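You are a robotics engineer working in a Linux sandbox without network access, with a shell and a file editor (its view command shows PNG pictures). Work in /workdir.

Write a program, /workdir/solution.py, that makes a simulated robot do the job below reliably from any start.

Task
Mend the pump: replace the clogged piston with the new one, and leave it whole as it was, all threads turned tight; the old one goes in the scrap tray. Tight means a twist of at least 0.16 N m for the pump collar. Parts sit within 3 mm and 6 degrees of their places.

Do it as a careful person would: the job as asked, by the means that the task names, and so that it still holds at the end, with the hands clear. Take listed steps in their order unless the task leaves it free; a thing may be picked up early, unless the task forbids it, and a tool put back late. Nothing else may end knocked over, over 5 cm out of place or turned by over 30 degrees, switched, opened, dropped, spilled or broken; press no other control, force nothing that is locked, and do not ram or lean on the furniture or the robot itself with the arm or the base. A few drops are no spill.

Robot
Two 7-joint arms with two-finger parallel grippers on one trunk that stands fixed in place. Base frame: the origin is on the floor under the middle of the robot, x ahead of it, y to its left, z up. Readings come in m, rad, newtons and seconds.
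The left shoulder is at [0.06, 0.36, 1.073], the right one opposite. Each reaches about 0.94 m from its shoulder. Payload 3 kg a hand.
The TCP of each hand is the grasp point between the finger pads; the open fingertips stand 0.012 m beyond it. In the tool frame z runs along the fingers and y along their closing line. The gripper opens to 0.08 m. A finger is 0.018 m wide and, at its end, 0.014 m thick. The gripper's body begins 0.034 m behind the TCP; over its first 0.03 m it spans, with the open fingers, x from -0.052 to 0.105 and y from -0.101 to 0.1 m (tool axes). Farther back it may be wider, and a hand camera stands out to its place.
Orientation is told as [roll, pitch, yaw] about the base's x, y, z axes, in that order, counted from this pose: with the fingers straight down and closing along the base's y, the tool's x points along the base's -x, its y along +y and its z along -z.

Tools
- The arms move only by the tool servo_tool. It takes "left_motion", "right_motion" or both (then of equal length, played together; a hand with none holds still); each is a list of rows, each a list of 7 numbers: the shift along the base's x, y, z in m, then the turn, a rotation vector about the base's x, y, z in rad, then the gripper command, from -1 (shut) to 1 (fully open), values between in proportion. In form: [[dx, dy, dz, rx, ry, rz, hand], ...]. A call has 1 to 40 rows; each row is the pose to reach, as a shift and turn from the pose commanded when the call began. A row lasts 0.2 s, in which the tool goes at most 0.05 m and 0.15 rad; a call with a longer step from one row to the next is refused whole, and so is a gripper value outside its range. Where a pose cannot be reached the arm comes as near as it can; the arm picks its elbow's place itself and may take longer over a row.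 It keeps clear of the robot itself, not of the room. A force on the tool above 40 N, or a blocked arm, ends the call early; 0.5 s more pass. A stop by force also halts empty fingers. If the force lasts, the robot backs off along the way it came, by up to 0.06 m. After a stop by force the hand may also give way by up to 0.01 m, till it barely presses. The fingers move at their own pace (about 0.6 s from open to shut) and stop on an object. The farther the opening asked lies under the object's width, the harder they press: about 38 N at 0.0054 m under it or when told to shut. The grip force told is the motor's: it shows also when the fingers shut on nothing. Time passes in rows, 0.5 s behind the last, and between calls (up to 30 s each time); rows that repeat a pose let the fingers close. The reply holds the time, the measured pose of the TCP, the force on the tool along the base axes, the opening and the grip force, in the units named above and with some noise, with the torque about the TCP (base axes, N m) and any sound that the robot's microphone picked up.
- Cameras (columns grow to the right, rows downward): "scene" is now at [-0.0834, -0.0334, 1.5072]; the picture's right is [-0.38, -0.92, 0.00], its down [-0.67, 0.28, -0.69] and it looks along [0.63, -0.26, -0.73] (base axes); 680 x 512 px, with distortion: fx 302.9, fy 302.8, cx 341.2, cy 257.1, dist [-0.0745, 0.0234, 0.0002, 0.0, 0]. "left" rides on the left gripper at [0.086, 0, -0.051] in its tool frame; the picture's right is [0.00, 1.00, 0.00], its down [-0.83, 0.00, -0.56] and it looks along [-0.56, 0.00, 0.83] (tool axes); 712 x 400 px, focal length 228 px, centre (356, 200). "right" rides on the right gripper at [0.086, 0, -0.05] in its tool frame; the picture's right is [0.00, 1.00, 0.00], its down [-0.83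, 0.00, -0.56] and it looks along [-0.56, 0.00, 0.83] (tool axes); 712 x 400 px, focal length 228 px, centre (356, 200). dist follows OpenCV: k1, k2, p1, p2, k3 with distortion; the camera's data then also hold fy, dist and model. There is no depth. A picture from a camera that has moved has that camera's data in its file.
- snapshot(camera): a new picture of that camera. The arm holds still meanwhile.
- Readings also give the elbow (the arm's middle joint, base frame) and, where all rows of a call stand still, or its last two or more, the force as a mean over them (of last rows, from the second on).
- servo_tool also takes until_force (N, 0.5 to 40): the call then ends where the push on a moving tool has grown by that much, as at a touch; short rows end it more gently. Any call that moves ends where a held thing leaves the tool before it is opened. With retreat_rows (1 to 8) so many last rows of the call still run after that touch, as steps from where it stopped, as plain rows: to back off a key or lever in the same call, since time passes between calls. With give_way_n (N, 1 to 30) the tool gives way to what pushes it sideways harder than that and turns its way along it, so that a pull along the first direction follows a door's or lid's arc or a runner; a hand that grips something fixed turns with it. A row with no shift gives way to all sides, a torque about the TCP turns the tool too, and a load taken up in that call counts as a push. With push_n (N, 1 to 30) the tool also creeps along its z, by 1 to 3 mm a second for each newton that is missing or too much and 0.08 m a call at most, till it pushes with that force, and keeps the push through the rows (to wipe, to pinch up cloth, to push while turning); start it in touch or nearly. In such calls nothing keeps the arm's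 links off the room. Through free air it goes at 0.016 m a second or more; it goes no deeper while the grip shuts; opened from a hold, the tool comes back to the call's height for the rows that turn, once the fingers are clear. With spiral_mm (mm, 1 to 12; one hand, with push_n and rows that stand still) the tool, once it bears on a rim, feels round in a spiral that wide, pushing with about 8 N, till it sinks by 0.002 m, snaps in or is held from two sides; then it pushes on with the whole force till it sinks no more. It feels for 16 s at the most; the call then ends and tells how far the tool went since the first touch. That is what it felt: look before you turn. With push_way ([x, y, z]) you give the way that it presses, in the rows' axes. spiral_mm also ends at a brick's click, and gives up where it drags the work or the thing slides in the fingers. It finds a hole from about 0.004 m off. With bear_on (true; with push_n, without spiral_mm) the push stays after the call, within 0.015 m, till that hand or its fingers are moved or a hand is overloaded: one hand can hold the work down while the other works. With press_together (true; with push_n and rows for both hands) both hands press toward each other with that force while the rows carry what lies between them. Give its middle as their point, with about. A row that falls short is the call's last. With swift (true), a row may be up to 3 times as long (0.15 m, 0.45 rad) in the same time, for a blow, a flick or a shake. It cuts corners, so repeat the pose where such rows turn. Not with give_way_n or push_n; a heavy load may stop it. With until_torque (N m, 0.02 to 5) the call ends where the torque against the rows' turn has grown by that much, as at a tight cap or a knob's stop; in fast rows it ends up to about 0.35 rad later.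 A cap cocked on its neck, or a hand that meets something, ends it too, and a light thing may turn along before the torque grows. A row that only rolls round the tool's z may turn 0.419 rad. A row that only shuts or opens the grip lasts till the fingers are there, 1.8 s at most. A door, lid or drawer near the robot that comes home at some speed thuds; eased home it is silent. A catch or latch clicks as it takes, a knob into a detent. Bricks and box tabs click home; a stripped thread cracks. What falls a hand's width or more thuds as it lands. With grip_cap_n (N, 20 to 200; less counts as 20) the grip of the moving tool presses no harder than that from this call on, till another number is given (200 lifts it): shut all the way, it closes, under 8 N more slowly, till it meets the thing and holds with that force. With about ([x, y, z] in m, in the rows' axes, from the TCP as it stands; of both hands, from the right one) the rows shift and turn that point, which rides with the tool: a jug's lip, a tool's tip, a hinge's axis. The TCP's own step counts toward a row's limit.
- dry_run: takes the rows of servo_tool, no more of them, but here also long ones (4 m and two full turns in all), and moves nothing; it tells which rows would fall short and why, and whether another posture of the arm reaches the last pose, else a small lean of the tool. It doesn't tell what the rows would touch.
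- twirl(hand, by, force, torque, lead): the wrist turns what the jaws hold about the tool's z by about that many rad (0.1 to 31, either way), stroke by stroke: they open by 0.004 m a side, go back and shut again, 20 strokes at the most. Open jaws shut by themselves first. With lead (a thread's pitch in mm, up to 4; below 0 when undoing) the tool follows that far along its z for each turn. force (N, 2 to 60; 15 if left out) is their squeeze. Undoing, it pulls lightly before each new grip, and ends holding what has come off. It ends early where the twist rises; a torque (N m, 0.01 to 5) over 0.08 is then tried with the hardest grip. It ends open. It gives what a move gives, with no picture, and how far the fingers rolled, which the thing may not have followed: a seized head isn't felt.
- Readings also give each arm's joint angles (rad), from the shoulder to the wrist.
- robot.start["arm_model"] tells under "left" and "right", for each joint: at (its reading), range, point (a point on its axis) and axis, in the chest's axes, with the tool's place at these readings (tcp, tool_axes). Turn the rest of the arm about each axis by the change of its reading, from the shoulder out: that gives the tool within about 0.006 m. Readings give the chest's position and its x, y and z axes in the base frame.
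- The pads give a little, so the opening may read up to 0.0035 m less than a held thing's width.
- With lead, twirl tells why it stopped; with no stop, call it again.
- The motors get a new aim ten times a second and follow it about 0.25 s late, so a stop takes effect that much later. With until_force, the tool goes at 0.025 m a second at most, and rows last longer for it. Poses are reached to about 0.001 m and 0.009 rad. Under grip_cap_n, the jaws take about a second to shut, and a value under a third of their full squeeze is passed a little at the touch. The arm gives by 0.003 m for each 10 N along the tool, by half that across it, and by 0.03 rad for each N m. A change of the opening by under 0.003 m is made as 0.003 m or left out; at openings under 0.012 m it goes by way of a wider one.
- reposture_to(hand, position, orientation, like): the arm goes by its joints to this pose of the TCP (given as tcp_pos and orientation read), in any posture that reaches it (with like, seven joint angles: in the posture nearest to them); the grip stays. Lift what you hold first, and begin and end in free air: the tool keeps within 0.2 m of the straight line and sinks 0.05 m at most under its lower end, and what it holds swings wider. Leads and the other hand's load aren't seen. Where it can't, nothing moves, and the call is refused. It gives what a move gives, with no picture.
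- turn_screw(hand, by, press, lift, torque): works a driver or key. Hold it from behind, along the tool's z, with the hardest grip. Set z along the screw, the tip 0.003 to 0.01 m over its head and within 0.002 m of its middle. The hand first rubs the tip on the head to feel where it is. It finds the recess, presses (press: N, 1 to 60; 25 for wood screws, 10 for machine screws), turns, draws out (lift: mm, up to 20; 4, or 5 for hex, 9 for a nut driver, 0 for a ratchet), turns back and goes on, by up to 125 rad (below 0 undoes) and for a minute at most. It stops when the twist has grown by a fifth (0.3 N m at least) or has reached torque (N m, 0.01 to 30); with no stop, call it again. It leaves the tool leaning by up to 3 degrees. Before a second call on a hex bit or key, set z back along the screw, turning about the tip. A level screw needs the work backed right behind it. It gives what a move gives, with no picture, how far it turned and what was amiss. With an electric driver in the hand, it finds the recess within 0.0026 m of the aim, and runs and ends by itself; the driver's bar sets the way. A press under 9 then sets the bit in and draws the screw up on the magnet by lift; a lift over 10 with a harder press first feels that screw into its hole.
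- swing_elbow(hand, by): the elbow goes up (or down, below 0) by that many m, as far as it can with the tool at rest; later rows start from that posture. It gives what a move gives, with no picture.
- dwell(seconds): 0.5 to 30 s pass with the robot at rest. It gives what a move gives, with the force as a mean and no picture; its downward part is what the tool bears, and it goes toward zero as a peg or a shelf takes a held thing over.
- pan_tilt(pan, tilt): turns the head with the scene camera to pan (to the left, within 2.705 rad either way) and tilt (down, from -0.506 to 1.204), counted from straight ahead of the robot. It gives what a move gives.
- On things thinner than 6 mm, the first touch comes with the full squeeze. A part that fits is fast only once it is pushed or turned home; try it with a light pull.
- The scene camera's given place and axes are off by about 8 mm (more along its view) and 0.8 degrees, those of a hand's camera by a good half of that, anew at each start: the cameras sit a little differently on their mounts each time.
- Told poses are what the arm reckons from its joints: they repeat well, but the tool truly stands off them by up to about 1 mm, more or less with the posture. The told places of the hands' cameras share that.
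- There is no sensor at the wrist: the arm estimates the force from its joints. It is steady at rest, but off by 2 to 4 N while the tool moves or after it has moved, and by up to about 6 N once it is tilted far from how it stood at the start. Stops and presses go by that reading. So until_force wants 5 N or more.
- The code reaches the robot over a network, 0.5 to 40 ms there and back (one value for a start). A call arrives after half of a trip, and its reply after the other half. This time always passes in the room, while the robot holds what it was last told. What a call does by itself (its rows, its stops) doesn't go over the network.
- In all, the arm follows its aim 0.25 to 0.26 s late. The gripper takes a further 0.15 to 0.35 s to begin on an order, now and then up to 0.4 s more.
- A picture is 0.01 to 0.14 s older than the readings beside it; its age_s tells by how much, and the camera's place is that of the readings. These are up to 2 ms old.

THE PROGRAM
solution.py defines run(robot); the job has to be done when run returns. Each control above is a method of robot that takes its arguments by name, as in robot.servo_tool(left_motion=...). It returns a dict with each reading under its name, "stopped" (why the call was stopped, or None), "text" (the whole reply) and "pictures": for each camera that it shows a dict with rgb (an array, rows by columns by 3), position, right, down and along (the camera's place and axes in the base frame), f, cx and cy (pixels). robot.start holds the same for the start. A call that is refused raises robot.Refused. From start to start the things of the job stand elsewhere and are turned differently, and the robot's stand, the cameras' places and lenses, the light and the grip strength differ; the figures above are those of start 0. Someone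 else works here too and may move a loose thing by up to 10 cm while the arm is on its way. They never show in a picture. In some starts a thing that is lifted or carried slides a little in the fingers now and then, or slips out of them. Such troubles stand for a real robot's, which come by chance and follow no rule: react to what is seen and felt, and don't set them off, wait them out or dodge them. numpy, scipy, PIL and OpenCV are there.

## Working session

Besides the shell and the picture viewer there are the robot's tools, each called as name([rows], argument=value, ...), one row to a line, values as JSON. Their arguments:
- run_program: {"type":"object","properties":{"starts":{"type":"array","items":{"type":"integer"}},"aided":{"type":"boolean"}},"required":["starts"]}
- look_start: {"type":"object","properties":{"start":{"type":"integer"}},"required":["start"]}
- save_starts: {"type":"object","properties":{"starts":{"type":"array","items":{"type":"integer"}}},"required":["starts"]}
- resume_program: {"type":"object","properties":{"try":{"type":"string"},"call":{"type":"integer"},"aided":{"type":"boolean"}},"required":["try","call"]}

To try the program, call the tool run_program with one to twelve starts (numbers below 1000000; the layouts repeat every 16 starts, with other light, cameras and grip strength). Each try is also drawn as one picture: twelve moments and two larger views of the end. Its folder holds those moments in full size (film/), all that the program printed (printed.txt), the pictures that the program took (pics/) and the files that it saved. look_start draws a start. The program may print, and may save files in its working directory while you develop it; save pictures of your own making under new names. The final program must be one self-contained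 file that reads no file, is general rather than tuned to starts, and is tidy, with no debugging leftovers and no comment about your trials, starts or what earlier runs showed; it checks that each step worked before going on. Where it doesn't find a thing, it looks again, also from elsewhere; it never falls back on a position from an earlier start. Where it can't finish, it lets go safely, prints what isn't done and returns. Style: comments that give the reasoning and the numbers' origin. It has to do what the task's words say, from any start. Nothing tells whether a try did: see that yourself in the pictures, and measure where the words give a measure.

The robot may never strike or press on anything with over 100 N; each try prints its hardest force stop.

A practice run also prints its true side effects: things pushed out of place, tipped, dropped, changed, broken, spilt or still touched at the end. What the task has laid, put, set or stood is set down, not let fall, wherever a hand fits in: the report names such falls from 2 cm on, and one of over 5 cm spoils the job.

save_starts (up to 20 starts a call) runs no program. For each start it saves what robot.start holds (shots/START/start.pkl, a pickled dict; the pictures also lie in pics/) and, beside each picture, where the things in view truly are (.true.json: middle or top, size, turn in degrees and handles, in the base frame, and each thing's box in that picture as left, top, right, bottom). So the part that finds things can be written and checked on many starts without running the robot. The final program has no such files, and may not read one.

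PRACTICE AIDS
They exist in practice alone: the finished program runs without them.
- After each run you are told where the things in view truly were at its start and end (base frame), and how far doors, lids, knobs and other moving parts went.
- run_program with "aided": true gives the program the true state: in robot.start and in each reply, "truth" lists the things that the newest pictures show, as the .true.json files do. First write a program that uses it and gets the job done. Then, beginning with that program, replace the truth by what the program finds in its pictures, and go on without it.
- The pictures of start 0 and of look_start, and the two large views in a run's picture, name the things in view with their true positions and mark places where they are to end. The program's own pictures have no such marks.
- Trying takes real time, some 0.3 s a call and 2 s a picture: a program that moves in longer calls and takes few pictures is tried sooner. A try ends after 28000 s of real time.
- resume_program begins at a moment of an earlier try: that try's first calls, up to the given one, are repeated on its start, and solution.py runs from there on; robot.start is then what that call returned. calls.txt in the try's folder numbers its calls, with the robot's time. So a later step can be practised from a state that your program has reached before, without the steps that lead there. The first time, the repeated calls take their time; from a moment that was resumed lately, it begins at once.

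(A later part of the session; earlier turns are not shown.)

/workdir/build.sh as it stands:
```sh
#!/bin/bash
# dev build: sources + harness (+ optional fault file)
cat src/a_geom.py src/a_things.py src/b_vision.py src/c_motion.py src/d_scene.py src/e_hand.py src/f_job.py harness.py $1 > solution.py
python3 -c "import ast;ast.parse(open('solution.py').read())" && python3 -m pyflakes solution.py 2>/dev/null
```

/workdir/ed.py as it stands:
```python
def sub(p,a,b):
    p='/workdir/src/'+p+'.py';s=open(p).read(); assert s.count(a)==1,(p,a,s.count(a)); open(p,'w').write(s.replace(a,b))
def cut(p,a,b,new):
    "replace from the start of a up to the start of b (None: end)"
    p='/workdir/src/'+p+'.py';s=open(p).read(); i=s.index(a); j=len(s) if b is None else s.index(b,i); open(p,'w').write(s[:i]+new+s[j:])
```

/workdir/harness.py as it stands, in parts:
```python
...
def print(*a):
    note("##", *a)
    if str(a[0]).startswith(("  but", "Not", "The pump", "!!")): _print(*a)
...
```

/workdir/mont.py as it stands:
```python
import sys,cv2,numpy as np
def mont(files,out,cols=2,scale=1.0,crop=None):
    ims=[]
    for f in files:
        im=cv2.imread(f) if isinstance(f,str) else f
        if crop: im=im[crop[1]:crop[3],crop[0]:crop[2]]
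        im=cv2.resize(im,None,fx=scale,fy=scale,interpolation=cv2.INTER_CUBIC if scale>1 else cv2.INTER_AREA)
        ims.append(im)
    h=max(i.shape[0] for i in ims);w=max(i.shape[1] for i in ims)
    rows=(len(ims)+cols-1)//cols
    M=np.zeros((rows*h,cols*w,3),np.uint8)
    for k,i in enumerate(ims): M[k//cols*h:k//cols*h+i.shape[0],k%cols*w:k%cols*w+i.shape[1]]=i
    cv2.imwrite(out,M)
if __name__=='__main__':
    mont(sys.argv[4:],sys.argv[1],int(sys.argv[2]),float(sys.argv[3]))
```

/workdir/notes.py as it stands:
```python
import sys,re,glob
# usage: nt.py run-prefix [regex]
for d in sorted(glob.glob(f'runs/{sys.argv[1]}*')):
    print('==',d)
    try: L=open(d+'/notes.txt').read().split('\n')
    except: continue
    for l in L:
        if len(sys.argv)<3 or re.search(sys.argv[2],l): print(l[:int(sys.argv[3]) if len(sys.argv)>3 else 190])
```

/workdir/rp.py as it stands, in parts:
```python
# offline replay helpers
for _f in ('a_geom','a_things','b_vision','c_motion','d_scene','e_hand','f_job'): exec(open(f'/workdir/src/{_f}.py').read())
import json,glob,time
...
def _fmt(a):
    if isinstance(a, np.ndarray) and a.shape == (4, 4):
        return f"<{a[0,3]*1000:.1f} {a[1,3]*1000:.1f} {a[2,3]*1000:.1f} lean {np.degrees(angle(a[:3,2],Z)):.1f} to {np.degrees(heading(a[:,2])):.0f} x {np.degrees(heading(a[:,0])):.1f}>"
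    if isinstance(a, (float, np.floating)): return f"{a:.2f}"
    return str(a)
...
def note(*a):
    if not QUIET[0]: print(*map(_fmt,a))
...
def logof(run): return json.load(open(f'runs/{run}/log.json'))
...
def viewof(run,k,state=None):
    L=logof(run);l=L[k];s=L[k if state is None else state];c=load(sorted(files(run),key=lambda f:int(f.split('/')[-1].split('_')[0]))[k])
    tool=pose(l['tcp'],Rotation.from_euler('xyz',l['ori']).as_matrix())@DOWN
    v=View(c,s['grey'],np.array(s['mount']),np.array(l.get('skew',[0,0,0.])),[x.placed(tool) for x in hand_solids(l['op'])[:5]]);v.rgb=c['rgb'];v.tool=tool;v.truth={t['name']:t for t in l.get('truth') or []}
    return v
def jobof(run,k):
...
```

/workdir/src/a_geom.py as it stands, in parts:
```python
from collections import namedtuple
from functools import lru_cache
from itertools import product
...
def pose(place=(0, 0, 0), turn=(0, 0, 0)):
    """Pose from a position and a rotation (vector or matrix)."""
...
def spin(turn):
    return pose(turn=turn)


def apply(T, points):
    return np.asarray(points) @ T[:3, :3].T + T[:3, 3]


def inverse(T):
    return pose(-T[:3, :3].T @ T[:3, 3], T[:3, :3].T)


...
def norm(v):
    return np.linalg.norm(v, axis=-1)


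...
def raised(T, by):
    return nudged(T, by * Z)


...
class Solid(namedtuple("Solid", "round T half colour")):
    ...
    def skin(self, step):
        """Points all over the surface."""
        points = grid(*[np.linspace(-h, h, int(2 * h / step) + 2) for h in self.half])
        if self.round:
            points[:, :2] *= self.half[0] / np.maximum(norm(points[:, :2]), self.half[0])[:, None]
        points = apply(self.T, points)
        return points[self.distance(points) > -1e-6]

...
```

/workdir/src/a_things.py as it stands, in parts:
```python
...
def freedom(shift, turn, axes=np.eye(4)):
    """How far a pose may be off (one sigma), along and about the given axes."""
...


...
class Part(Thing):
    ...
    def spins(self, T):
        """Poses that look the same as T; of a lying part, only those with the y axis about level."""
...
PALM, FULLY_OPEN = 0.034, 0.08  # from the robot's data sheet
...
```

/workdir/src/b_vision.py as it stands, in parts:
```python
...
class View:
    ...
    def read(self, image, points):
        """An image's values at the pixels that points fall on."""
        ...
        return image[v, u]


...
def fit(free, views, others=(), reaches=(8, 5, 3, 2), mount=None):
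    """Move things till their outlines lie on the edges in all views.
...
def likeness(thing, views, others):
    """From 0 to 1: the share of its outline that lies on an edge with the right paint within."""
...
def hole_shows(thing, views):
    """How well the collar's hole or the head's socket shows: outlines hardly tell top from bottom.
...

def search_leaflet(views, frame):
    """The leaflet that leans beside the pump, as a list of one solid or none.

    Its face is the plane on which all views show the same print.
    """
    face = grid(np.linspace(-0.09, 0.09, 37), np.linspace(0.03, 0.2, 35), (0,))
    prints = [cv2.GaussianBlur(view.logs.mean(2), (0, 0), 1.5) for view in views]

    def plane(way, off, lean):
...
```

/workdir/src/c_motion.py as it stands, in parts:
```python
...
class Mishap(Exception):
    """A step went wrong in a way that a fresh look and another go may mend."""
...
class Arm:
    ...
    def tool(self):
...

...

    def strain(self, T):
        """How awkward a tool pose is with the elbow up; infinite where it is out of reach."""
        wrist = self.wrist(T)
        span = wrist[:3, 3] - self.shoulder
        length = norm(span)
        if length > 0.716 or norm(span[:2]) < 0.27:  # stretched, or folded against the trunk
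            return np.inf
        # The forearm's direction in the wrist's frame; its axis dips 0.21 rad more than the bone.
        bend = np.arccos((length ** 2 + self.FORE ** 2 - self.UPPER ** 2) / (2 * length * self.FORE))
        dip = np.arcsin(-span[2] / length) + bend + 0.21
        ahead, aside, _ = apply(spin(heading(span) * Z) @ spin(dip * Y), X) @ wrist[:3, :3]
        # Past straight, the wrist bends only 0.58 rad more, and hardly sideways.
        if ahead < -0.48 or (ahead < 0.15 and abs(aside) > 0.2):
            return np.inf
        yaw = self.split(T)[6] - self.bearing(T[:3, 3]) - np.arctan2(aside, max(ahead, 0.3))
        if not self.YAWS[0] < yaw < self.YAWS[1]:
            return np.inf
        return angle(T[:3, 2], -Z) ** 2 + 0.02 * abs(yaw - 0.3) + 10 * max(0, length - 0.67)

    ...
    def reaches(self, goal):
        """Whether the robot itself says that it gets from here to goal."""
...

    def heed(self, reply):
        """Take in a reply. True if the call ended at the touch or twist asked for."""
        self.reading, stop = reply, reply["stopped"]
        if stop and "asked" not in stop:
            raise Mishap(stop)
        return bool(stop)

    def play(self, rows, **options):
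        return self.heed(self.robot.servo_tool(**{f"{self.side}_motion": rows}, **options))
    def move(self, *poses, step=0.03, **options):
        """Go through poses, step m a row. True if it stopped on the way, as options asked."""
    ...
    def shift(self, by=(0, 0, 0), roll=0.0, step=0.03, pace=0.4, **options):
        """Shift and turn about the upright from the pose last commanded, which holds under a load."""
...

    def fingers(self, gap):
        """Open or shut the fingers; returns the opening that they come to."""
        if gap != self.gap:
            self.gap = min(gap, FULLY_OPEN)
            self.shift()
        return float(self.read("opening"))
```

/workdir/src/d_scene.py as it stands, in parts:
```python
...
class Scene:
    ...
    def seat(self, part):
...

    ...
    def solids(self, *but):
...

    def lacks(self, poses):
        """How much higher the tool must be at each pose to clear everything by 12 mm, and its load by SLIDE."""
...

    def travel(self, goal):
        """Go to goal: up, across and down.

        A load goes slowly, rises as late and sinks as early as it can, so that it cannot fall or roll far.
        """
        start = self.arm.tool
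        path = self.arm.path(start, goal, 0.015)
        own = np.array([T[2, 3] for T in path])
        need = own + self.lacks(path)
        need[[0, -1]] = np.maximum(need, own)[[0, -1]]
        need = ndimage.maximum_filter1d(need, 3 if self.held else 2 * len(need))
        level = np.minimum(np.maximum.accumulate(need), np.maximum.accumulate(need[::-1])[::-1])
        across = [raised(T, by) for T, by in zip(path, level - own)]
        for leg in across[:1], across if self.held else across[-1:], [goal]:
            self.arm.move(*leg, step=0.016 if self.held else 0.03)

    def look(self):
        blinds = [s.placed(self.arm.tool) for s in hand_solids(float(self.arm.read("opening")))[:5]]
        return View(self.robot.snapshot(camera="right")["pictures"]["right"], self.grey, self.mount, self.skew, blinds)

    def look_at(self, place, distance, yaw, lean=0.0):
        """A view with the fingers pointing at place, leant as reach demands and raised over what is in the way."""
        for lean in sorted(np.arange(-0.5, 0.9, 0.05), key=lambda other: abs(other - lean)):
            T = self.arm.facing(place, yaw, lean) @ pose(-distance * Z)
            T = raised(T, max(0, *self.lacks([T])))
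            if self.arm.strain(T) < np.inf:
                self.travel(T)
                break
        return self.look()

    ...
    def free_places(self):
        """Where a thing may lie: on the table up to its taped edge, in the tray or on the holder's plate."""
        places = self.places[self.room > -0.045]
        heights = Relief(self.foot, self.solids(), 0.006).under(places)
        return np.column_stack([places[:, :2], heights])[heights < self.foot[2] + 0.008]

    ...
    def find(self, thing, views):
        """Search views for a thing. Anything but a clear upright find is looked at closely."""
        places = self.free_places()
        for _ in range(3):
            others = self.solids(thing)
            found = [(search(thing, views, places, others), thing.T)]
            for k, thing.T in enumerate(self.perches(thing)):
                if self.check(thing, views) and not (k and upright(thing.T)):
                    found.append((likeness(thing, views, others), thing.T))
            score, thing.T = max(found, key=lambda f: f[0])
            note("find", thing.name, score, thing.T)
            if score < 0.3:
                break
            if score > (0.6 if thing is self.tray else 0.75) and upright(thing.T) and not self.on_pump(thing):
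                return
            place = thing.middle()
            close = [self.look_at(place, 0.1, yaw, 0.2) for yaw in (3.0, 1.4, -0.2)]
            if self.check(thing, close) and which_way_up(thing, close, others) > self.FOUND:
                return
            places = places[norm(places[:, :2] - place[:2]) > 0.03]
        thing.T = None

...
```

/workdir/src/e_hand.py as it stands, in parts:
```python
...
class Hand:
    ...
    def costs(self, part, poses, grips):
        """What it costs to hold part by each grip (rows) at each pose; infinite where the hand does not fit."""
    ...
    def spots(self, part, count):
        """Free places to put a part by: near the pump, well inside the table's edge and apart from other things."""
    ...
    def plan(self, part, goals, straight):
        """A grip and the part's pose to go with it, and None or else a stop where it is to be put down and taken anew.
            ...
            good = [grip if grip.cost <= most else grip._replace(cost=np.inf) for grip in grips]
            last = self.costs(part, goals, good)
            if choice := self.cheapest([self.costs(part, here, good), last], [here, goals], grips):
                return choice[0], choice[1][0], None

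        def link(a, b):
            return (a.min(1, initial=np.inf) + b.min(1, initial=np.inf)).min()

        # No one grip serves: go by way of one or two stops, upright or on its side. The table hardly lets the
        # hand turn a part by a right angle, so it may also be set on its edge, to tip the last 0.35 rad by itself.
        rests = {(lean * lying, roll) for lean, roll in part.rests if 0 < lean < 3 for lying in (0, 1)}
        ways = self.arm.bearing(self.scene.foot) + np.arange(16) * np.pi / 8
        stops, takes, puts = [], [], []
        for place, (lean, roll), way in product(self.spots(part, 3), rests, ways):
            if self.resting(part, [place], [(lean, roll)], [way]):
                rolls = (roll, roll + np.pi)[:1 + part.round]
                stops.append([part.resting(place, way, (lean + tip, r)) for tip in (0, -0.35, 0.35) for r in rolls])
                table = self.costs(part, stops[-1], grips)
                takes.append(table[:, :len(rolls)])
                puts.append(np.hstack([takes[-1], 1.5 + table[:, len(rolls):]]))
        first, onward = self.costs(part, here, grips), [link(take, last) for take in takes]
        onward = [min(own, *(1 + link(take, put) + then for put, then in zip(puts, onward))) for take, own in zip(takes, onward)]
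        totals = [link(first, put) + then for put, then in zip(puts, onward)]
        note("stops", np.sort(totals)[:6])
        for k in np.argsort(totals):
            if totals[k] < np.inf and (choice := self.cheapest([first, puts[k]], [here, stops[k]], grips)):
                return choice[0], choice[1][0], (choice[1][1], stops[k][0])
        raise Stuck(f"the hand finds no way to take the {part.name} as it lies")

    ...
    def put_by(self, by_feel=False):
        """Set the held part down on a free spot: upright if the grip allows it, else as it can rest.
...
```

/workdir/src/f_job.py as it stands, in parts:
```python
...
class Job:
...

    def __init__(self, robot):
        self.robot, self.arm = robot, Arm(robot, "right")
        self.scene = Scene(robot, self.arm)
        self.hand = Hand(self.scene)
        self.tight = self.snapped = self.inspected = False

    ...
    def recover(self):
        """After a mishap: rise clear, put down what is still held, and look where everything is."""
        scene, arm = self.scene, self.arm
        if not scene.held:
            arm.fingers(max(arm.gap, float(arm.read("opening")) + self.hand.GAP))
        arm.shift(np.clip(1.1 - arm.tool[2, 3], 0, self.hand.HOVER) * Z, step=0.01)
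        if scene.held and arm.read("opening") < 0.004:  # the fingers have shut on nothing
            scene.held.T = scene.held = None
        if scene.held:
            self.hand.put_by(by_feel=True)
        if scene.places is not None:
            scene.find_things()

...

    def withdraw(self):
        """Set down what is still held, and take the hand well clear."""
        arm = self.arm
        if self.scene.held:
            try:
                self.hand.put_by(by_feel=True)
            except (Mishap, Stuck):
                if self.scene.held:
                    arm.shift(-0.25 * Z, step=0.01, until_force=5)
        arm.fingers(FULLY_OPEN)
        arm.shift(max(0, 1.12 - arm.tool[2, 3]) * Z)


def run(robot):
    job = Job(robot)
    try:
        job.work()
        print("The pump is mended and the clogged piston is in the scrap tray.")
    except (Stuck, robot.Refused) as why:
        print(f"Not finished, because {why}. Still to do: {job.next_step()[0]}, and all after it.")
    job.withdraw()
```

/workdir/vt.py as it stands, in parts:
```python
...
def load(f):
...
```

View /workdir/v/a.png

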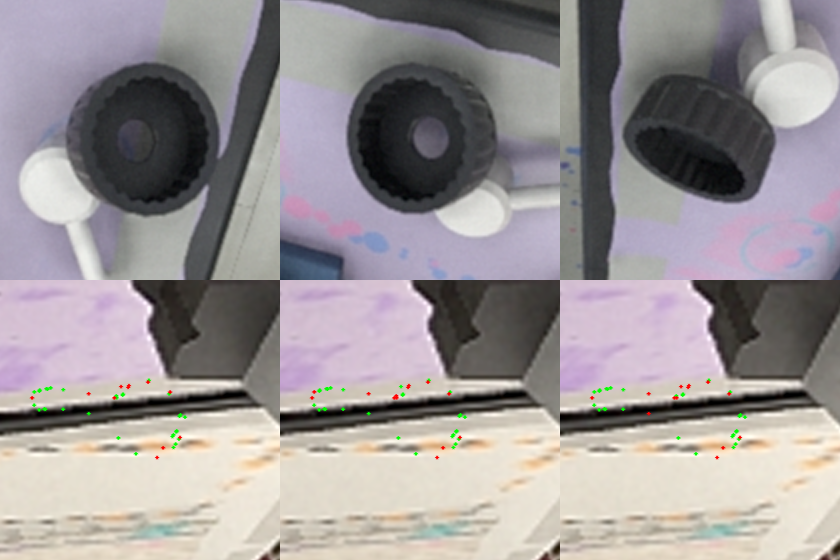

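```bash
cd /workdir; cat > t27.py <<'E'
exec(open('rp.py').read())
L=logof('024_start52')
for k in range(0,20):
    l=L[k];print(k,l['t'],np.array(l['tcp']),np.array(l['ori']),np.array(l['q']),[ (_fmt(np.array(T)),np.array(h)) for T,h in l['leaflet']] if k in(7,17) else '')
E
python3 t27.py; sed -n 9,22p runs/024_start52/notes.txt | cut -c1-200; cat runs/*/notes.txt | grep -c "out of reach"; grep -l "out of reach" runs/02[34]*/notes.txt
```

```text
0 14.5 [ 0.5  -0.45  1.2 ] [ 0.  -0.  -0.2] [ 0.03 -0.36 -0.2   2.11 -0.07  1.38  0.06] 
1 17.1 [ 0.55 -0.2   1.2 ] [0.   0.   0.32] [ 0.26 -0.15  0.05  1.91  0.01  1.38 -0.01] 
2 19.5 [0.48 0.02 1.2 ] [-0.01  0.    0.73] [ 0.46  0.01  0.28  1.72 -0.01  1.41  0.01] 
3 24.7 [ 0.7  -0.01  1.16] [ 0.   0.  -0.3] [ 0.5   1.08 -0.06  0.11  0.06  1.95  0.8 ] 
4 26.2 [ 0.7  -0.01  1.16] [ 0.    0.   -0.29] [ 0.5   1.09 -0.06  0.09  0.06  1.96  0.78] 
5 31.7 [ 0.7  -0.01  1.16] [0.   0.   2.06] [ 0.57  1.12 -1.35  0.12  1.29  1.99 -1.62] 
6 33.3 [ 0.7  -0.01  1.16] [0.  0.  2.1] [ 0.56  1.13 -1.42  0.11  1.38  1.99 -1.65] 
7 36.3 [ 0.7  -0.01  1.16] [-0.01  0.01  2.16] [ 0.56  1.14 -1.49  0.1   1.44  1.99 -1.71] [('<681.9 242.5 825.2 lean 59.8 to -91 x -1.1>', array([0.22, 0.18, 0.1 ]))]
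8 38.0 [ 0.7  -0.01  1.15] [ 0.01 -0.    2.07] [ 0.58  1.15 -1.48  0.13  1.43  1.99 -1.62] 
9 39.7 [ 0.71 -0.01  1.15] [-0.   -0.01  2.  ] [ 0.56  1.15 -1.54  0.09  1.5   1.98 -1.54] 
10 64.7 [ 0.5  -0.45  1.2 ] [ 0.   0.  -0.2] [ 1.14  1.32 -2.23  2.    1.02  2.03 -0.87] 
11 67.3 [ 0.55 -0.2   1.2 ] [0.   0.   0.32] [ 1.44  1.38 -2.2   1.79  1.2   2.13 -0.83] 
12 69.7 [0.48 0.02 1.2 ] [-0.   -0.    0.74] [ 1.71  1.41 -2.2   1.61  1.34  2.17 -0.77] 
13 75.4 [ 0.71 -0.01  1.06] [-0.01  0.   -0.3 ] [ 1.12  1.42 -1.86  1.04  1.58  1.9   0.36] 
14 79.5 [ 0.61 -0.06  1.06] [-0.14 -0.33  0.92] [ 1.75  1.44 -1.85  2.    1.58  1.52 -1.17] 
15 84.6 [ 0.71 -0.01  1.06] [-0.    0.    2.07] [ 1.16  1.29 -1.66  1.05  1.37  1.78 -2.  ] 
16 89.2 [ 0.64 -0.04  1.06] [-0.04  0.25 -2.79] [ 1.67  0.94 -1.54  1.81  1.1   1.2  -3.61] 
17 93.5 [ 0.68 -0.02  0.94] [-0.04  0.25 -2.79] [ 1.47  1.08 -1.29  1.69  1.25  1.06 -3.63] [('<691.2 242.3 827.3 lean 59.8 to -90 x 0.1>', array([0.23, 0.18, 0.1 ]))]
18 98.8 [ 0.7  -0.01  0.94] [0.   0.   2.06] [ 1.25  1.22 -1.34  1.3   1.17  1.45 -2.04] 
19 103.4 [ 0.68 -0.02  0.94] [-0.   -0.25  0.5 ] [ 1.51  1.26 -1.44  1.68  1.42  1.21 -0.67] 
  33.3 p6  pump 0.78 <702.1 -10.3 741.6 lean 0.0 to 0 x -0.2>
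  33.3 p6  > right hand out of reach, approached as far as the arm can: row 1 (row 1: joint 4 at its end (1 is at the shoulder); short by 0.003 m and 0.052 rad)
  35.5 p6  > right hand out of reach, approached as far as the arm can: row 1 (row 1: joint 4 at its end (1 is at the shoulder); short by 0.016 m and 0.087 rad)
  37.3 p7  > right hand out of reach, approached as far as the arm can: row 1 (row 1: joint 4 at its end (1 is at the shoulder); short by 0.019 m and 0.0 rad)
  38.0 p8  > right hand out of reach, approached as far as the arm can: row 1 (row 1: joint 4 at its end (1 is at the shoulder); short by 0.003 m and 0.052 rad)
  38.9 p8  > right hand out of reach, approached as far as the arm can: row 1 (row 1: joint 4 at its end (1 is at the shoulder); short by 0.013 m and 0.087 rad)
  43.0 p9  > right hand out of reach, approached as far as the arm can: row 1 (row 1: joint 4 at its end (1 is at the shoulder); short by 0.031 m and 0.0 rad)
  43.7 p9  > right hand out of reach, approached as far as the arm can: row 1 (row 1: joint 4 at its end (1 is at the shoulder); short by 0.006 m and 0.0 rad)
  44.5 p9  > right hand out of reach, approached as far as the arm can: row 1 (row 1: joint 4 at its end (1 is at the shoulder); short by 0.006 m and 0.0 rad)
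  45.2 p9  > right hand out of reach, approached as far as the arm can: row 5 (row 5: joint 4 at its end (1 is at the shoulder); short by 0.003 m and 0.0 rad)
  46.7 p9  > right hand out of reach, approached as far as the arm can: row 5 (row 5: joint 4 at its end (1 is at the shoulder); short by 0.003 m and 0.0 rad)
  48.3 p9  > right hand out of reach, approached as far as the arm can: row 6 (row 6: joint 4 at its end (1 is at the shoulder); short by 0.004 m and 0.0 rad)
  50.0 p9  > right hand out of reach, approached as far as the arm can: row 6 (row 6: joint 4 at its end (1 is at the shoulder); short by 0.004 m and 0.0 rad)
  51.8 p9  > right hand out of reach, approached as far as the arm can: row 6 (row 6: joint 4 at its end (1 is at the shoulder); short by 0.004 m and 0.0 rad)
66
runs/023_start33/notes.txt
runs/023_start36/notes.txt
runs/023_start38/notes.txt
runs/023_start41/notes.txt
runs/024_start49/notes.txt
runs/024_start52/notes.txt
runs/024_start54/notes.txt
```

```bash
cd /workdir; grep "out of reach" runs/*/notes.txt | grep -v 024_start52 | sed 's/right hand out of reach, approached as far as the arm can://; s/runs.//; s/notes.txt//; s/(1 is at the shoulder)//' | cut -c1-150; python3 - <<'E'
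import json,glob,numpy as np
Q=np.array([l['q'] for f in glob.glob('runs/023*/log.json') for l in json.load(open(f))]);np.set_printoptions(precision=2,suppress=True)
print(np.percentile(Q,[0,2,50,98,100],axis=0))
E
python3 -c "
import pickle,glob;d=pickle.load(open(sorted(glob.glob('shots/*/start.pkl'))[0],'rb'));print([j['range'] for j in d['arm_model']['right']['joints']] if 'joints' in d['arm_model']['right'] else d['arm_model']['right'].keys())"
```

```text
016_start0/: 115.7 p19 >  row 12 (row 12: the arm would meet the robot's body; short by 0.012 m and 0.07 rad)
016_start0/: 119.1 p19 >  row 1 (row 1: joint 4 at its end ; short by 0.024 m and 0.087 rad)
016_start0/: 470.2 p52 >  row 12 (row 12: the arm would meet the robot's body; short by 0.012 m and 0.07 rad)
016_start0/: 473.2 p52 >  row 1 (row 1: joint 4 at its end ; short by 0.024 m and 0.087 rad)
017_start1/:  12.9 p2  >  row 9 (row 9: the arm is stretched; short by 0.027 m and 0.122 rad)
017_start1/: 132.0 p13 >  row 9 (row 9: the arm is stretched; short by 0.028 m and 0.0 rad)
017_start12/:  13.2 p2  >  row 9 (row 9: the arm is stretched; short by 0.01 m and 0.035 rad)
017_start13/:  12.9 p2  >  row 9 (row 9: the arm is stretched; short by 0.01 m and 0.052 rad)
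019_start17/:  16.7 p2  >  row 9 (row 9: the arm is stretched; short by 0.015 m and 0.052 rad)
019_start22/:  15.1 p2  >  row 13 (row 13: the arm is stretched; short by 0.014 m and 0.052 rad)
023_start33/:  19.9 p2  >  row 9 (row 9: the arm is stretched; short by 0.018 m and 0.07 rad)
023_start36/:  20.1 p2  >  row 9 (row 9: the arm is stretched; short by 0.014 m and 0.052 rad)
023_start38/: 468.3 p59 >  row 8 (row 8: the arm is stretched; short by 0.009 m and 0.0 rad)
023_start38/: 484.4 p62 >  row 7 (row 7: the arm is stretched; short by 0.018 m and 0.0 rad)
023_start41/:  18.1 p2  >  row 8 (row 8: the arm is stretched; short by 0.01 m and 0.035 rad)
024_start49/:  19.1 p2  >  row 8 (row 8: the arm is stretched; short by 0.005 m and 0.017 rad)
024_start54/:  19.2 p2  >  row 13 (row 13: the arm is stretched; short by 0.028 m and 0.087 rad)
[[-0.47 -0.45 -1.34  0.69 -0.69  0.04 -3.27]
 [-0.24 -0.35 -0.83  0.89 -0.42  0.38 -3.01]
 [ 0.2   0.52  0.18  1.83 -0.1   0.81 -0.41]
 [ 0.82  1.02  0.58  2.51  0.71  1.41  0.82]
 [ 1.51  1.34  0.7   2.67  0.98  1.54  0.86]]
dict_keys(['at', 'range', 'point', 'axis', 'slides', 'tcp', 'tool_axes'])
```

```bash
cd /workdir; cat > /tmp/e.py <<'E'
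from ed import *
cut('d_scene','    def travel(self, goal):','    def look(self):','''    def travel(self, goal):
        """Go to goal, over whatever is in the way.

        A load may slip, and from the pump's height it bounces 0.15 m or more. So it goes slowly, rises as late
        and sinks as early as it can, and comes to and leaves the pump along the table, not across it.
        """
        arm, start = self.arm, self.arm.tool
        path = arm.path(start, goal, 0.015)
        near, far = sorted((apply(inverse(self.holder.T), T[:3, 3]) for T in (start, goal)), key=lambda p: norm(p[:2]))
        if self.held and norm(near[:2]) < 0.04 < abs(far[1]):
            via = path[len(path) // 2].copy()
            via[:2, 3] = apply(self.holder.T, np.copysign(0.12, far[0]) * X)[:2]
            if arm.strain(via) < np.inf:
                path = arm.path(start, via, 0.015) + arm.path(via, goal, 0.015)[1:]
        own = np.array([T[2, 3] for T in path])
        need = own + np.maximum(self.lacks(path), -np.inf if self.held else 0)
        need[[0, -1]] = np.maximum(need, own)[[0, -1]]
        # No dips on the way, and no corners cut.
        need = ndimage.maximum_filter1d(need, 3)
        level = np.minimum(np.maximum.accumulate(need), np.maximum.accumulate(need[::-1])[::-1])
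        across = [raised(T, by) for T, by in zip(path, level - own)]
        for leg in across[:1], across, [goal]:
            arm.move(*leg, step=0.016 if self.held else 0.03)

''')
sub('d_scene','if self.arm.strain(T) < np.inf:\n                self.travel(T)','if self.arm.strain(T, 0.70) < np.inf and self.arm.reaches(T):\n                self.travel(T)')
sub('c_motion','''    def strain(self, T):
        """How awkward a tool pose is with the elbow up; infinite where it is out of reach."""''','''    def strain(self, T, stretch=0.716):
        """How awkward a tool pose is with the elbow up; infinite where the wrist cannot be, or is beyond stretch."""''')
sub('c_motion','if length > 0.716 or','if length > stretch or')
sub('c_motion','''            raise Mishap(stop)
''','''            raise Mishap(stop)
        if "out of reach" in reply["text"]:
            raise Mishap("the arm falls short")
''')
sub('c_motion','''    def fingers(self, gap):''','''    def unlock(self):
        """An elbow that has gone past straight (0.47 rad) does not come back by moving the tool, only by its joints."""
        if self.read("joint angles")[3] < 0.5:
            home = {"position": [0.55, -0.2, 1.2], "orientation": [0, 0, 0.3], "like": [0.3, -0.15, 0, 1.9, 0, 1.4, 0]}
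            self.heed(self.robot.reposture_to(hand=self.side, **home))

    def fingers(self, gap):''')
sub('f_job','''        if not scene.held:
            arm.fingers(max(arm.gap''','''        arm.unlock()
        if not scene.held:
            arm.fingers(max(arm.gap''')
sub('d_scene','''        """Where a thing may lie: on the table up to its taped edge, in the tray or on the holder's plate."""
        places = self.places[self.room > -0.045]''','''        """Where a thing may lie in reach: on the table up to its taped edge, in the tray or on the holder's plate."""
        places = self.places[(self.room > -0.045) & (norm((self.places - self.arm.shoulder)[:, :2]) < 0.95)]''')
# any number of stops
cut('e_hand','        def link(a, b):','        # No one grip serves','')
sub('e_hand','go by way of one or two stops, upright or on its side. The table hardly lets the','go by way of up to three stops on free spots. The table hardly lets the')
sub('e_hand','rests = {(lean * lying, roll) for lean, roll in part.rests if 0 < lean < 3 for lying in (0, 1)}','rests = {(lean, roll) for lean, _ in part.rests for side, roll in part.rests if 0 < side < 3}')
cut('e_hand','        first, onward =','        note("stops"','''        first = self.costs(part, here, grips)
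        take, put = (np.array([table.min(1) for table in tables]) for tables in (takes, puts))
        to_go = last.min(1, initial=np.inf)  # for each grip; onward is the same for each stop
        for _ in range(3):
            onward = 1 + (take + to_go).min(1)
            to_go = np.minimum(to_go, (put + onward[:, None]).min(0))
        totals = (first.min(1) + put).min(1) + onward
''')
sub('b_vision','''def search_leaflet(''','''def tumbled(thing, views, others):
    """Try a part every way round about its middle, as it may lean on something. Returns its likeness."""
    found, middle, ways = [], thing.middle(), np.arange(0, 6.2, 0.7)
    for way, lean, roll in product(ways, np.arange(0.4, 2.9, 0.47), ways[:1] if thing.round else ways):
        thing.T = pose(middle, way * Z) @ spin(lean * Y) @ spin(roll * Z) @ pose(-thing.skin.mean(0))
        fit({thing: freedom(0.005, 0.2)}, views, others, (12, 8, 5, 3))
        found.append((likeness(thing, views, others) + 0.2 * hole_shows(thing, views), thing.T))
    _, thing.T = max(found, key=lambda f: f[0])
    note("tumbled", thing.name, likeness(thing, views, others), thing.T)
    return likeness(thing, views, others)


def search_leaflet(''')
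sub('d_scene','''            place = thing.middle()
''','''            rough, place = thing.T, thing.middle()
''')
sub('d_scene','''                return
            places = places[norm''','''                return
            thing.T = rough
            if score > 0.55 and thing is not self.tray and tumbled(thing, close, others) > self.FOUND + 0.08:
                return
            places = places[norm''')
E
python3 /tmp/e.py; ./build.sh; cat > t28.py <<'E'
exec(open('rp.py').read())
run='024_start52';j=jobof(run,43);s=j.scene;c=s.collar;V=[viewof(run,k) for k in (41,42,43)];t=time.time()
tumbled(c,V,s.solids(c));print(time.time()-t)
try:
    r=j.hand.plan(c,c.spins(raised(s.seat(c),.009)),True);print(r[2] and _fmt(r[2][0]),time.time()-t)
except Stuck as e: print(e)
j=jobof('024_start50',-1);s=j.scene;c=s.head;print(_fmt(c.T));t=time.time()
try:
    r=j.hand.plan(c,[s.spout],True);print(r[2] and _fmt(r[2][0]),time.time()-t)
except Stuck as e: print(e)
run='024_start48';j=jobof(run,30);s=j.scene;c=s.head;V=[viewof(run,k) for k in (28,29,30)];t=time.time()
tumbled(c,V,s.solids(c));print(time.time()-t)
E
timeout 560 python3 t28.py
```

```text
tumbled collar 0.93 <614.4 -156.4 770.7 lean 147.8 to 136 x -18.6>
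3.260469436645508
stops [6.41 6.57 6.9  7.08 7.13 7.19]
plan cost 2.29 0.05 [array([ 0.6 , -0.14,  0.76, -0.66, -0.43,  0.  ,  2.27]), array([ 0.67, -0.14,  0.77, -0.2 , -0.11,  0.  , -1.07])]
<657.4 -121.7 766.9 lean 90.0 to -61 x -61.3> 38.45144295692444
<798.3 -487.4 763.3 lean 180.0 to 45 x -110.9>
stops [13.34 13.34 13.35 13.36 13.36 13.45]
plan cost 1.74 0.03 [array([ 0.8 , -0.49,  0.76,  0.41, -0.16,  0.  , -1.94]), array([ 0.72, -0.48,  0.76, -0.22, -0.38,  0.  ,  2.62])]
<723.6 -477.5 763.7 lean 180.0 to -106 x 149.9> 41.753990173339844
tumbled head 0.47 <791.7 -366.0 740.6 lean 68.5 to -180 x 0.7>
28.93116784095764
```

```bash
cd /workdir; cat > /tmp/e.py <<'E'
from ed import *
sub('a_geom','from functools import','from contextlib import suppress\nfrom functools import')
sub('e_hand','take, put = (np.array([table.min(1) for table in tables]) for tables in (takes, puts))','take, put = (np.reshape([table.min(1) for table in tables], (-1, len(grips))) for tables in (takes, puts))')
sub('e_hand','(put + onward[:, None]).min(0))','(put + onward[:, None]).min(0, initial=np.inf))')
sub('f_job','np.clip(1.1 - arm.tool[2, 3], 0','np.clip(self.CLEAR - arm.tool[2, 3], 0')
sub('f_job','''
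    def __init__(self, robot):
        self.robot, self.arm = robot, Arm''','''    CLEAR = 1.06  # a height of the TCP over everything on the table

    def __init__(self, robot):
        self.robot, self.arm = robot, Arm''')
cut('f_job','    def withdraw(self):','\n\ndef run(','''    def withdraw(self):
        """Set down what is still held, if need be right where the hand is, and take the hand well clear."""
        scene, arm = self.scene, self.arm
        with suppress(Mishap, Stuck):
            if scene.held:
                self.hand.put_by(by_feel=True)
        with suppress(Mishap):
            if scene.held:
                arm.shift(-0.25 * Z, step=0.01, until_force=5)
        with suppress(Mishap):
            arm.fingers(FULLY_OPEN)
            arm.shift(max(0, self.CLEAR - arm.tool[2, 3]) * Z)
''')
E
python3 /tmp/e.py; ./build.sh x_drop.py
```

```text
(no output)
```

run_program(starts=[48,50,52,53,55,56], aided=true)

```text
start 48: the program ran to its end; ended at 575 s after 338 calls; force stops 0; side effects: none; picture: runs/025_start48/film.png
truly, at the start (base frame, m): new piston middle [0.851, -0.356, 0.782], turned -106.0 degrees; pump collar middle [0.75, -0.21, 0.834], turned 0.0 degrees; pump head middle [0.75, -0.23, 0.884], turned 0.0 degrees; clogged piston middle [0.75, -0.21, 0.84], turned 0.0 degrees; scrap top [0.49, -0.21, 0.744], turned 0.0 degrees; leaflet middle [0.671, -0.022, 0.873], turned 1.0 degrees; scrap tray middle [0.49, -0.21, 0.755], turned 0.0 degrees; splash guard middle [0.41, 0.343, 0.793], turned -180.0 degrees; leaflet middle [0.705, 0.201, 0.873], turned -180.0 degrees
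truly, at the end (base frame, m): new piston middle [0.75, -0.21, 0.84], turned -92.0 degrees; pump collar middle [0.75, -0.21, 0.834], turned -150.0 degrees; pump head middle [0.75, -0.23, 0.884], turned 0.0 degrees; clogged piston middle [0.488, -0.21, 0.786], turned 0.0 degrees; scrap top [0.487, -0.21, 0.744], turned 0.0 degrees; leaflet middle [0.671, -0.022, 0.873], turned 1.0 degrees; scrap tray middle [0.487, -0.21, 0.755], turned 0.0 degrees; splash guard middle [0.41, 0.447, 0.793], turned -180.0 degrees; splash guard middle [0.41, 0.412, 0.793], turned -180.0 degrees; splash guard middle [0.41, 0.378, 0.793], turned -180.0 degrees; splash guard middle [0.41, 0.343, 0.793], turned -180.0 degrees
!! dropped head [-60.   0. 156.]
  but: injected
The pump is mended and the clogged piston is in the scrap tray.

start 50: the program ran to its end; ended at 981 s after 533 calls; force stops 0; side effects: none; picture: runs/025_start50/film.png
truly, at the start (base frame, m): new piston middle [0.891, -0.462, 0.782], turned 105.0 degrees; pump collar middle [0.7, -0.29, 0.834], turned -45.0 degrees; pump head middle [0.686, -0.304, 0.884], turned -45.0 degrees; clogged piston middle [0.7, -0.29, 0.84], turned -45.0 degrees; scrap top [0.516, -0.106, 0.744], turned -45.0 degrees; scrap tray middle [0.516, -0.106, 0.755], turned -45.0 degrees; leaflet middle [0.791, -0.128, 0.873], turned -46.0 degrees
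truly, at the end (base frame, m): new piston middle [0.7, -0.29, 0.84], turned -27.0 degrees; pump collar middle [0.7, -0.29, 0.834], turned 174.0 degrees; pump head middle [0.677, -0.431, 0.752], turned 134.0 degrees; clogged piston middle [0.519, -0.103, 0.786], turned -30.0 degrees; scrap top [0.516, -0.106, 0.744], turned -45.0 degrees; leaflet middle [0.791, -0.128, 0.873], turned -46.0 degrees
!! dropped head [118. -11. 120.]
  but: injected
!! dropped head [118. -16.  56.]
  but: injected
  but: the head has not stayed where it was put
Not finished, because the head is not to be found. Still to do: find the parts, and all after it.

start 52: the program ran to its end; ended at 2347 s after 1183 calls; force stops 0; side effects: none; picture: runs/025_start52/film.png
truly, at the start (base frame, m): new piston middle [0.827, 0.01, 0.782], turned -38.0 degrees; pump collar middle [0.7, -0.01, 0.834], turned 0.0 degrees; pump head middle [0.7, -0.03, 0.884], turned 0.0 degrees; clogged piston middle [0.7, -0.01, 0.84], turned 0.0 degrees; scrap top [0.44, -0.01, 0.744], turned 0.0 degrees; leaflet middle [0.679, 0.175, 0.873], turned 0.0 degrees; leaflet middle [0.655, 0.401, 0.873], turned -180.0 degrees; scrap tray middle [0.44, -0.01, 0.755], turned 0.0 degrees; splash guard middle [0.36, 0.543, 0.793], turned -180.0 degrees
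truly, at the end (base frame, m): new piston middle [0.701, -0.01, 0.84], turned -138.0 degrees; pump collar middle [0.674, -0.149, 0.75], turned 174.0 degrees; pump head middle [0.57, -0.135, 0.752], turned -60.0 degrees; clogged piston middle [0.439, -0.009, 0.786], turned 15.0 degrees; scrap top [0.44, -0.01, 0.744], turned 0.0 degrees; leaflet middle [0.679, 0.175, 0.873], turned 0.0 degrees; scrap tray middle [0.44, -0.01, 0.755], turned 0.0 degrees; splash guard middle [0.36, 0.543, 0.793], turned -180.0 degrees; splash guard middle [0.36, 0.578, 0.793], turned -180.0 degrees; splash guard middle [0.36, 0.612, 0.793], turned -180.0 degrees; splash guard middle [0.36, 0.647, 0.793], turned -180.0 degrees
!! dropped collar [  12. -125.   46.]
  but: injected
!! dropped collar [  2. -16. 185.]
  but: injected
  but: the collar has not stayed where it was put
  but: the collar has not stayed where it was put
  but: the collar is no longer where it was
  but: the collar has not stayed where it was put
  but: the collar has not stayed where it was put
  but: the collar is no longer where it was
  but: the collar has not stayed where it was put
  but: the collar has not stayed where it was put
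  but: the collar is no longer where it was
  but: the collar is no longer where it was
  but: the collar is no longer where it was
  but: the collar has not stayed where it was put
  but: the collar has not stayed where it was put
  but: the collar is no longer where it was
  but: the collar has not stayed where it was put
  but: the collar is no longer where it was
  but: the collar is no longer where it was
  but: the collar has not stayed where it was put
Not finished, because too many goes have failed. Still to do: find the parts, and all after it.

start 53: the program ran to its end; ended at 353 s after 234 calls; force stops 0; side effects: none; picture: runs/025_start53/film.png
truly, at the start (base frame, m): new piston middle [0.673, -0.159, 0.782], turned 135.0 degrees; pump collar middle [0.7, -0.06, 0.834], turned 0.0 degrees; pump head middle [0.7, -0.08, 0.884], turned 0.0 degrees; clogged piston middle [0.7, -0.06, 0.84], turned 0.0 degrees; scrap top [0.44, -0.06, 0.744], turned 0.0 degrees; leaflet middle [0.793, 0.095, 0.873], turned 0.0 degrees; scrap tray middle [0.44, -0.06, 0.755], turned 0.0 degrees; leaflet middle [0.655, 0.351, 0.873], turned -180.0 degrees
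truly, at the end (base frame, m): new piston middle [0.673, -0.159, 0.782], turned 135.0 degrees; pump collar middle [0.7, -0.06, 0.834], turned 0.0 degrees; pump head middle [0.441, -0.081, 0.756], turned 57.0 degrees; clogged piston middle [0.7, -0.06, 0.84], turned 0.0 degrees; scrap top [0.44, -0.06, 0.744], turned 0.0 degrees; leaflet middle [0.793, 0.095, 0.873], turned 0.0 degrees; splash guard middle [0.36, 0.493, 0.793], turned -180.0 degrees; splash guard middle [0.36, 0.528, 0.793], turned -180.0 degrees; splash guard middle [0.36, 0.562, 0.793], turned -180.0 degrees; splash guard middle [0.36, 0.597, 0.793], turned -180.0 degrees; scrap tray middle [0.44, -0.06, 0.755], turned 0.0 degrees
!! dropped head [-84.  -0. 121.]
  but: injected
Not finished, because the head is not to be found. Still to do: find the parts, and all after it.

start 55: the program ran to its end; ended at 741 s after 448 calls; force stops 0; side effects: none; picture: runs/025_start55/film.png
truly, at the start (base frame, m): new piston middle [0.771, -0.29, 0.782], turned 175.0 degrees; pump collar middle [0.7, -0.21, 0.834], turned 0.0 degrees; pump head middle [0.7, -0.23, 0.884], turned 0.0 degrees; clogged piston middle [0.7, -0.21, 0.84], turned 0.0 degrees; scrap top [0.44, -0.21, 0.744], turned 0.0 degrees; leaflet middle [0.6, -0.017, 0.873], turned 1.0 degrees; leaflet middle [0.655, 0.201, 0.873], turned -180.0 degrees; scrap tray middle [0.44, -0.21, 0.755], turned 0.0 degrees
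truly, at the end (base frame, m): pump collar middle [0.7, -0.21, 0.834], turned 6.0 degrees; pump head middle [0.7, -0.23, 0.884], turned -1.0 degrees; clogged piston middle [0.435, -0.21, 0.786], turned 15.0 degrees; scrap top [0.436, -0.209, 0.744], turned 1.0 degrees; leaflet middle [0.6, -0.017, 0.873], turned 1.0 degrees; scrap tray middle [0.436, -0.209, 0.755], turned 1.0 degrees; splash guard middle [0.36, 0.447, 0.793], turned -180.0 degrees; splash guard middle [0.36, 0.412, 0.793], turned -180.0 degrees; splash guard middle [0.36, 0.378, 0.793], turned -180.0 degrees; splash guard middle [0.36, 0.343, 0.793], turned -180.0 degrees
!! dropped head [-96.   1. 121.]
  but: injected
!! dropped collar [-100.  -80.   66.]
  but: injected
!! dropped new piston [ 67.   0. 145.]
  but: injected
  but: the fingers did not get hold of the collar
The pump is mended and the clogged piston is in the scrap tray.

start 56: the program ran to its end; ended at 654 s after 494 calls; force stops 0; side effects: none; picture: runs/025_start56/film.png
truly, at the start (base frame, m): new piston middle [0.764, -0.143, 0.782], turned -147.0 degrees; pump collar middle [0.7, -0.06, 0.834], turned 0.0 degrees; pump head middle [0.7, -0.08, 0.884], turned 0.0 degrees; clogged piston middle [0.7, -0.06, 0.84], turned 0.0 degrees; scrap top [0.44, -0.06, 0.744], turned 0.0 degrees; leaflet middle [0.701, 0.127, 0.873], turned 3.0 degrees; leaflet middle [0.655, 0.351, 0.873], turned -180.0 degrees; scrap tray middle [0.44, -0.06, 0.755], turned 0.0 degrees
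truly, at the end (base frame, m): pump collar middle [0.46, -0.07, 0.77], turned 84.0 degrees; pump head middle [0.569, -0.185, 0.752], turned -61.0 degrees; clogged piston middle [0.461, -0.069, 0.768], turned 69.0 degrees; scrap top [0.44, -0.06, 0.744], turned 0.0 degrees; scrap tray middle [0.44, -0.06, 0.755], turned 0.0 degrees; splash guard middle [0.36, 0.493, 0.793], turned -180.0 degrees; splash guard middle [0.36, 0.528, 0.793], turned -180.0 degrees; splash guard middle [0.36, 0.562, 0.793], turned -180.0 degrees; splash guard middle [0.36, 0.597, 0.793], turned -180.0 degrees; leaflet middle [0.701, 0.127, 0.873], turned 3.0 degrees
!! dropped collar [  1.   0. 187.]
  but: injected
!! dropped clogged piston [-217.   -0.  113.]
  but: injected
  but: the arm falls short
  but: the arm falls short
  but: the arm falls short
  but: the arm falls short
  but: the arm falls short
  but: the arm falls short
  but: the arm falls short
  but: the arm falls short
  but: the arm falls short
  but: the arm falls short
  but: the arm falls short
  but: the arm falls short
  but: the arm falls short
  but: the arm falls short
  but: the arm falls short
  but: the arm falls short
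  but: the arm falls short
  but: the arm falls short
  but: the arm falls short
  but: the arm falls short
  but: the arm falls short
  but: the arm falls short
  but: the arm falls short
  but: the arm falls short
  but: the arm falls short
  but: the arm falls short
  but: the arm falls short
  but: the arm falls short
  but: the arm falls short
  but: the arm falls short
  but: the arm falls short
  but: the arm falls short
  but: the arm falls short
  but: the arm falls short
  but: the arm falls short
  but: the arm falls short
  but: the arm falls short
  but: the arm falls short
Not finished, because too many goes have failed. Still to do: put the new piston in, and all after it.
```

```bash
cd /workdir; python3 notes.py 025_start56 'collar|clogged|!!|reach|##' 150 | sed -n '8,40p' | cut -c1-170; python3 notes.py 025_start53 'head|!!' 130 | sed -n '8,22p'
```

```text
 175.6 p13 ## put the collar by
 177.1 p13 ## !! dropped collar [  1.   0. 187.]
 179.1 p13 ##   but: injected
 179.1 p13 ## get clear
 204.3 p17 check clogged piston 0.31 <699.9 -59.7 798.3 lean 0.0 to 0 x 0.3> moved [-0.09  0.16  0.05]
 204.3 p17 check clogged piston 0.31 <699.9 -59.7 798.3 lean 0.0 to 0 x 0.3> moved [-0.09  0.16  0.05]
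 204.3 p17 check clogged piston 0.07 <699.8 -60.0 801.5 lean 15.7 to -92 x -0.4> moved [-0.17 -0.06 -1.78]
 204.3 p17 check clogged piston 0.10 <699.9 -59.8 795.8 lean 9.2 to -35 x 2.2> moved [-0.08  0.1  -7.46]
 204.3 p17 check clogged piston 0.22 <699.3 -59.1 806.4 lean 4.0 to 8 x 0.7> moved [-0.59  0.8   3.07]
 204.3 p17 check clogged piston 0.07 <700.0 -60.0 792.5 lean 14.4 to 40 x -1.7> moved [  0.08  -0.08 -10.81]
 204.3 p17 check clogged piston 0.12 <700.7 -60.3 819.3 lean 12.7 to 88 x -0.3> moved [ 0.78 -0.4  15.96]
 204.3 p17 check clogged piston 0.08 <699.9 -60.0 812.5 lean 12.0 to 135 x 0.7> moved [-0.05 -0.12  9.19]
 204.3 p17 check clogged piston 0.05 <699.7 -59.6 810.9 lean 14.6 to -180 x 0.1> moved [-0.21  0.28  7.63]
 204.3 p17 check clogged piston 0.12 <699.3 -60.0 804.2 lean 16.9 to -145 x -3.2> moved [-0.63 -0.12  0.87]
 204.3 p17 check clogged piston 0.21 <699.7 -59.0 822.3 lean 3.3 to -103 x -0.6> moved [-0.22  0.86  2.03]
 204.3 p17 check clogged piston 0.19 <699.4 -59.3 819.1 lean 3.8 to -82 x -1.9> moved [-0.51  0.64 -1.21]
 204.3 p17 check clogged piston 0.14 <699.6 -59.2 819.3 lean 8.8 to -2 x -0.0> moved [-0.34  0.69 -0.97]
 204.3 p17 check clogged piston 0.09 <699.1 -59.9 828.7 lean 11.0 to 44 x -0.5> moved [-0.84  0.02  8.4 ]
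 204.3 p17 check clogged piston 0.12 <700.7 -60.2 822.1 lean 13.0 to 88 x -0.2> moved [ 0.72 -0.36  1.77]
 204.3 p17 check clogged piston 0.08 <700.2 -59.5 821.2 lean 14.4 to 134 x 0.8> moved [0.28 0.35 0.93]
 204.3 p17 check clogged piston 0.08 <700.1 -60.4 827.5 lean 12.2 to -163 x 3.1> moved [ 0.13 -0.47  7.22]
 204.3 p17 check clogged piston 0.07 <699.3 -59.6 833.8 lean 13.7 to -137 x -1.0> moved [-0.63  0.31 13.52]
 204.3 p17 find clogged piston 0.33 <753.6 -196.9 754.3 lean 102.3 to 79 x -101.2>
 222.7 p20 check clogged piston 0.23 <755.4 -198.2 750.7 lean 98.9 to 81 x -100.0> moved [ 1.82 -1.32 -3.66]
 222.7 p20 check clogged piston 0.31 <699.9 -59.7 798.3 lean 0.0 to 0 x 0.3> moved [-0.09  0.16  0.05]
 222.7 p20 check clogged piston 0.07 <699.8 -60.0 801.5 lean 15.7 to -92 x -0.4> moved [-0.17 -0.06 -1.78]
 222.7 p20 check clogged piston 0.10 <699.9 -59.8 795.8 lean 9.2 to -35 x 2.2> moved [-0.08  0.1  -7.46]
 222.7 p20 check clogged piston 0.22 <699.3 -59.1 806.4 lean 4.0 to 8 x 0.7> moved [-0.59  0.8   3.07]
 222.7 p20 check clogged piston 0.07 <700.0 -60.0 792.5 lean 14.4 to 40 x -1.7> moved [  0.08  -0.08 -10.81]
 222.7 p20 check clogged piston 0.12 <700.7 -60.3 819.3 lean 12.7 to 88 x -0.3> moved [ 0.78 -0.4  15.96]
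 222.7 p20 check clogged piston 0.08 <699.9 -60.0 812.5 lean 12.0 to 135 x 0.7> moved [-0.05 -0.12  9.19]
 222.7 p20 check clogged piston 0.05 <699.7 -59.6 810.9 lean 14.6 to -180 x 0.1> moved [-0.21  0.28  7.63]
 222.7 p20 check clogged piston 0.12 <699.3 -60.0 804.2 lean 16.9 to -145 x -3.2> moved [-0.63 -0.12  0.87]
 105.2 p14 check head 0.07 <701.2 -61.1 867.6 lean 4.2 to -68 x -104.0> moved [ 0.5  -0.89 -4.45]
 105.2 p14 find head 0.46 <262.3 -113.8 756.3 lean 93.8 to -145 x 123.7>
 128.1 p17 check head 0.20 <257.3 -114.0 757.1 lean 97.3 to -144 x 123.6> moved [-4.99 -0.24  0.76]
 128.1 p17 check head 0.07 <701.2 -61.1 867.6 lean 4.2 to -68 x -104.0> moved [ 0.5  -0.89 -4.45]
 128.1 p17 find head 0.46 <240.1 -13.7 757.0 lean 88.3 to 35 x 124.6>
 150.4 p20 check head 0.16 <237.5 -11.9 762.6 lean 87.8 to 38 x 126.7> moved [-2.56  1.81  5.63]
 150.4 p20 check head 0.07 <701.2 -61.1 867.6 lean 4.2 to -68 x -104.0> moved [ 0.5  -0.89 -4.45]
 150.4 p20 find head 0.47 <267.1 -172.4 755.3 lean 90.6 to 154 x -116.2>
 172.0 p23 check head 0.15 <267.7 -176.5 757.9 lean 88.3 to 148 x -122.2> moved [ 0.54 -4.1   2.57]
 193.6 p27 check head 0.13 <700.5 -60.2 871.9 lean 0.2 to 177 x -87.6> moved [-0.2  -0.   -0.19]
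 193.6 p27 find head 0.39 <228.7 -43.9 753.9 lean 100.9 to -0 x 92.8>
 212.6 p30 check head 0.35 <228.1 -44.0 753.2 lean 105.6 to -3 x 91.0> moved [-0.65 -0.06 -0.65]
 212.6 p30 check head 0.13 <700.5 -60.2 871.9 lean 0.2 to 177 x -87.6> moved [-0.2  -0.   -0.19]
 212.6 p30 find head 0.44 <252.8 -166.7 756.6 lean 89.5 to 167 x -103.2>
 234.3 p33 check head 0.27 <244.8 -167.7 747.2 lean 92.2 to 169 x -100.1> moved [-8.05 -1.01 -9.38]
```

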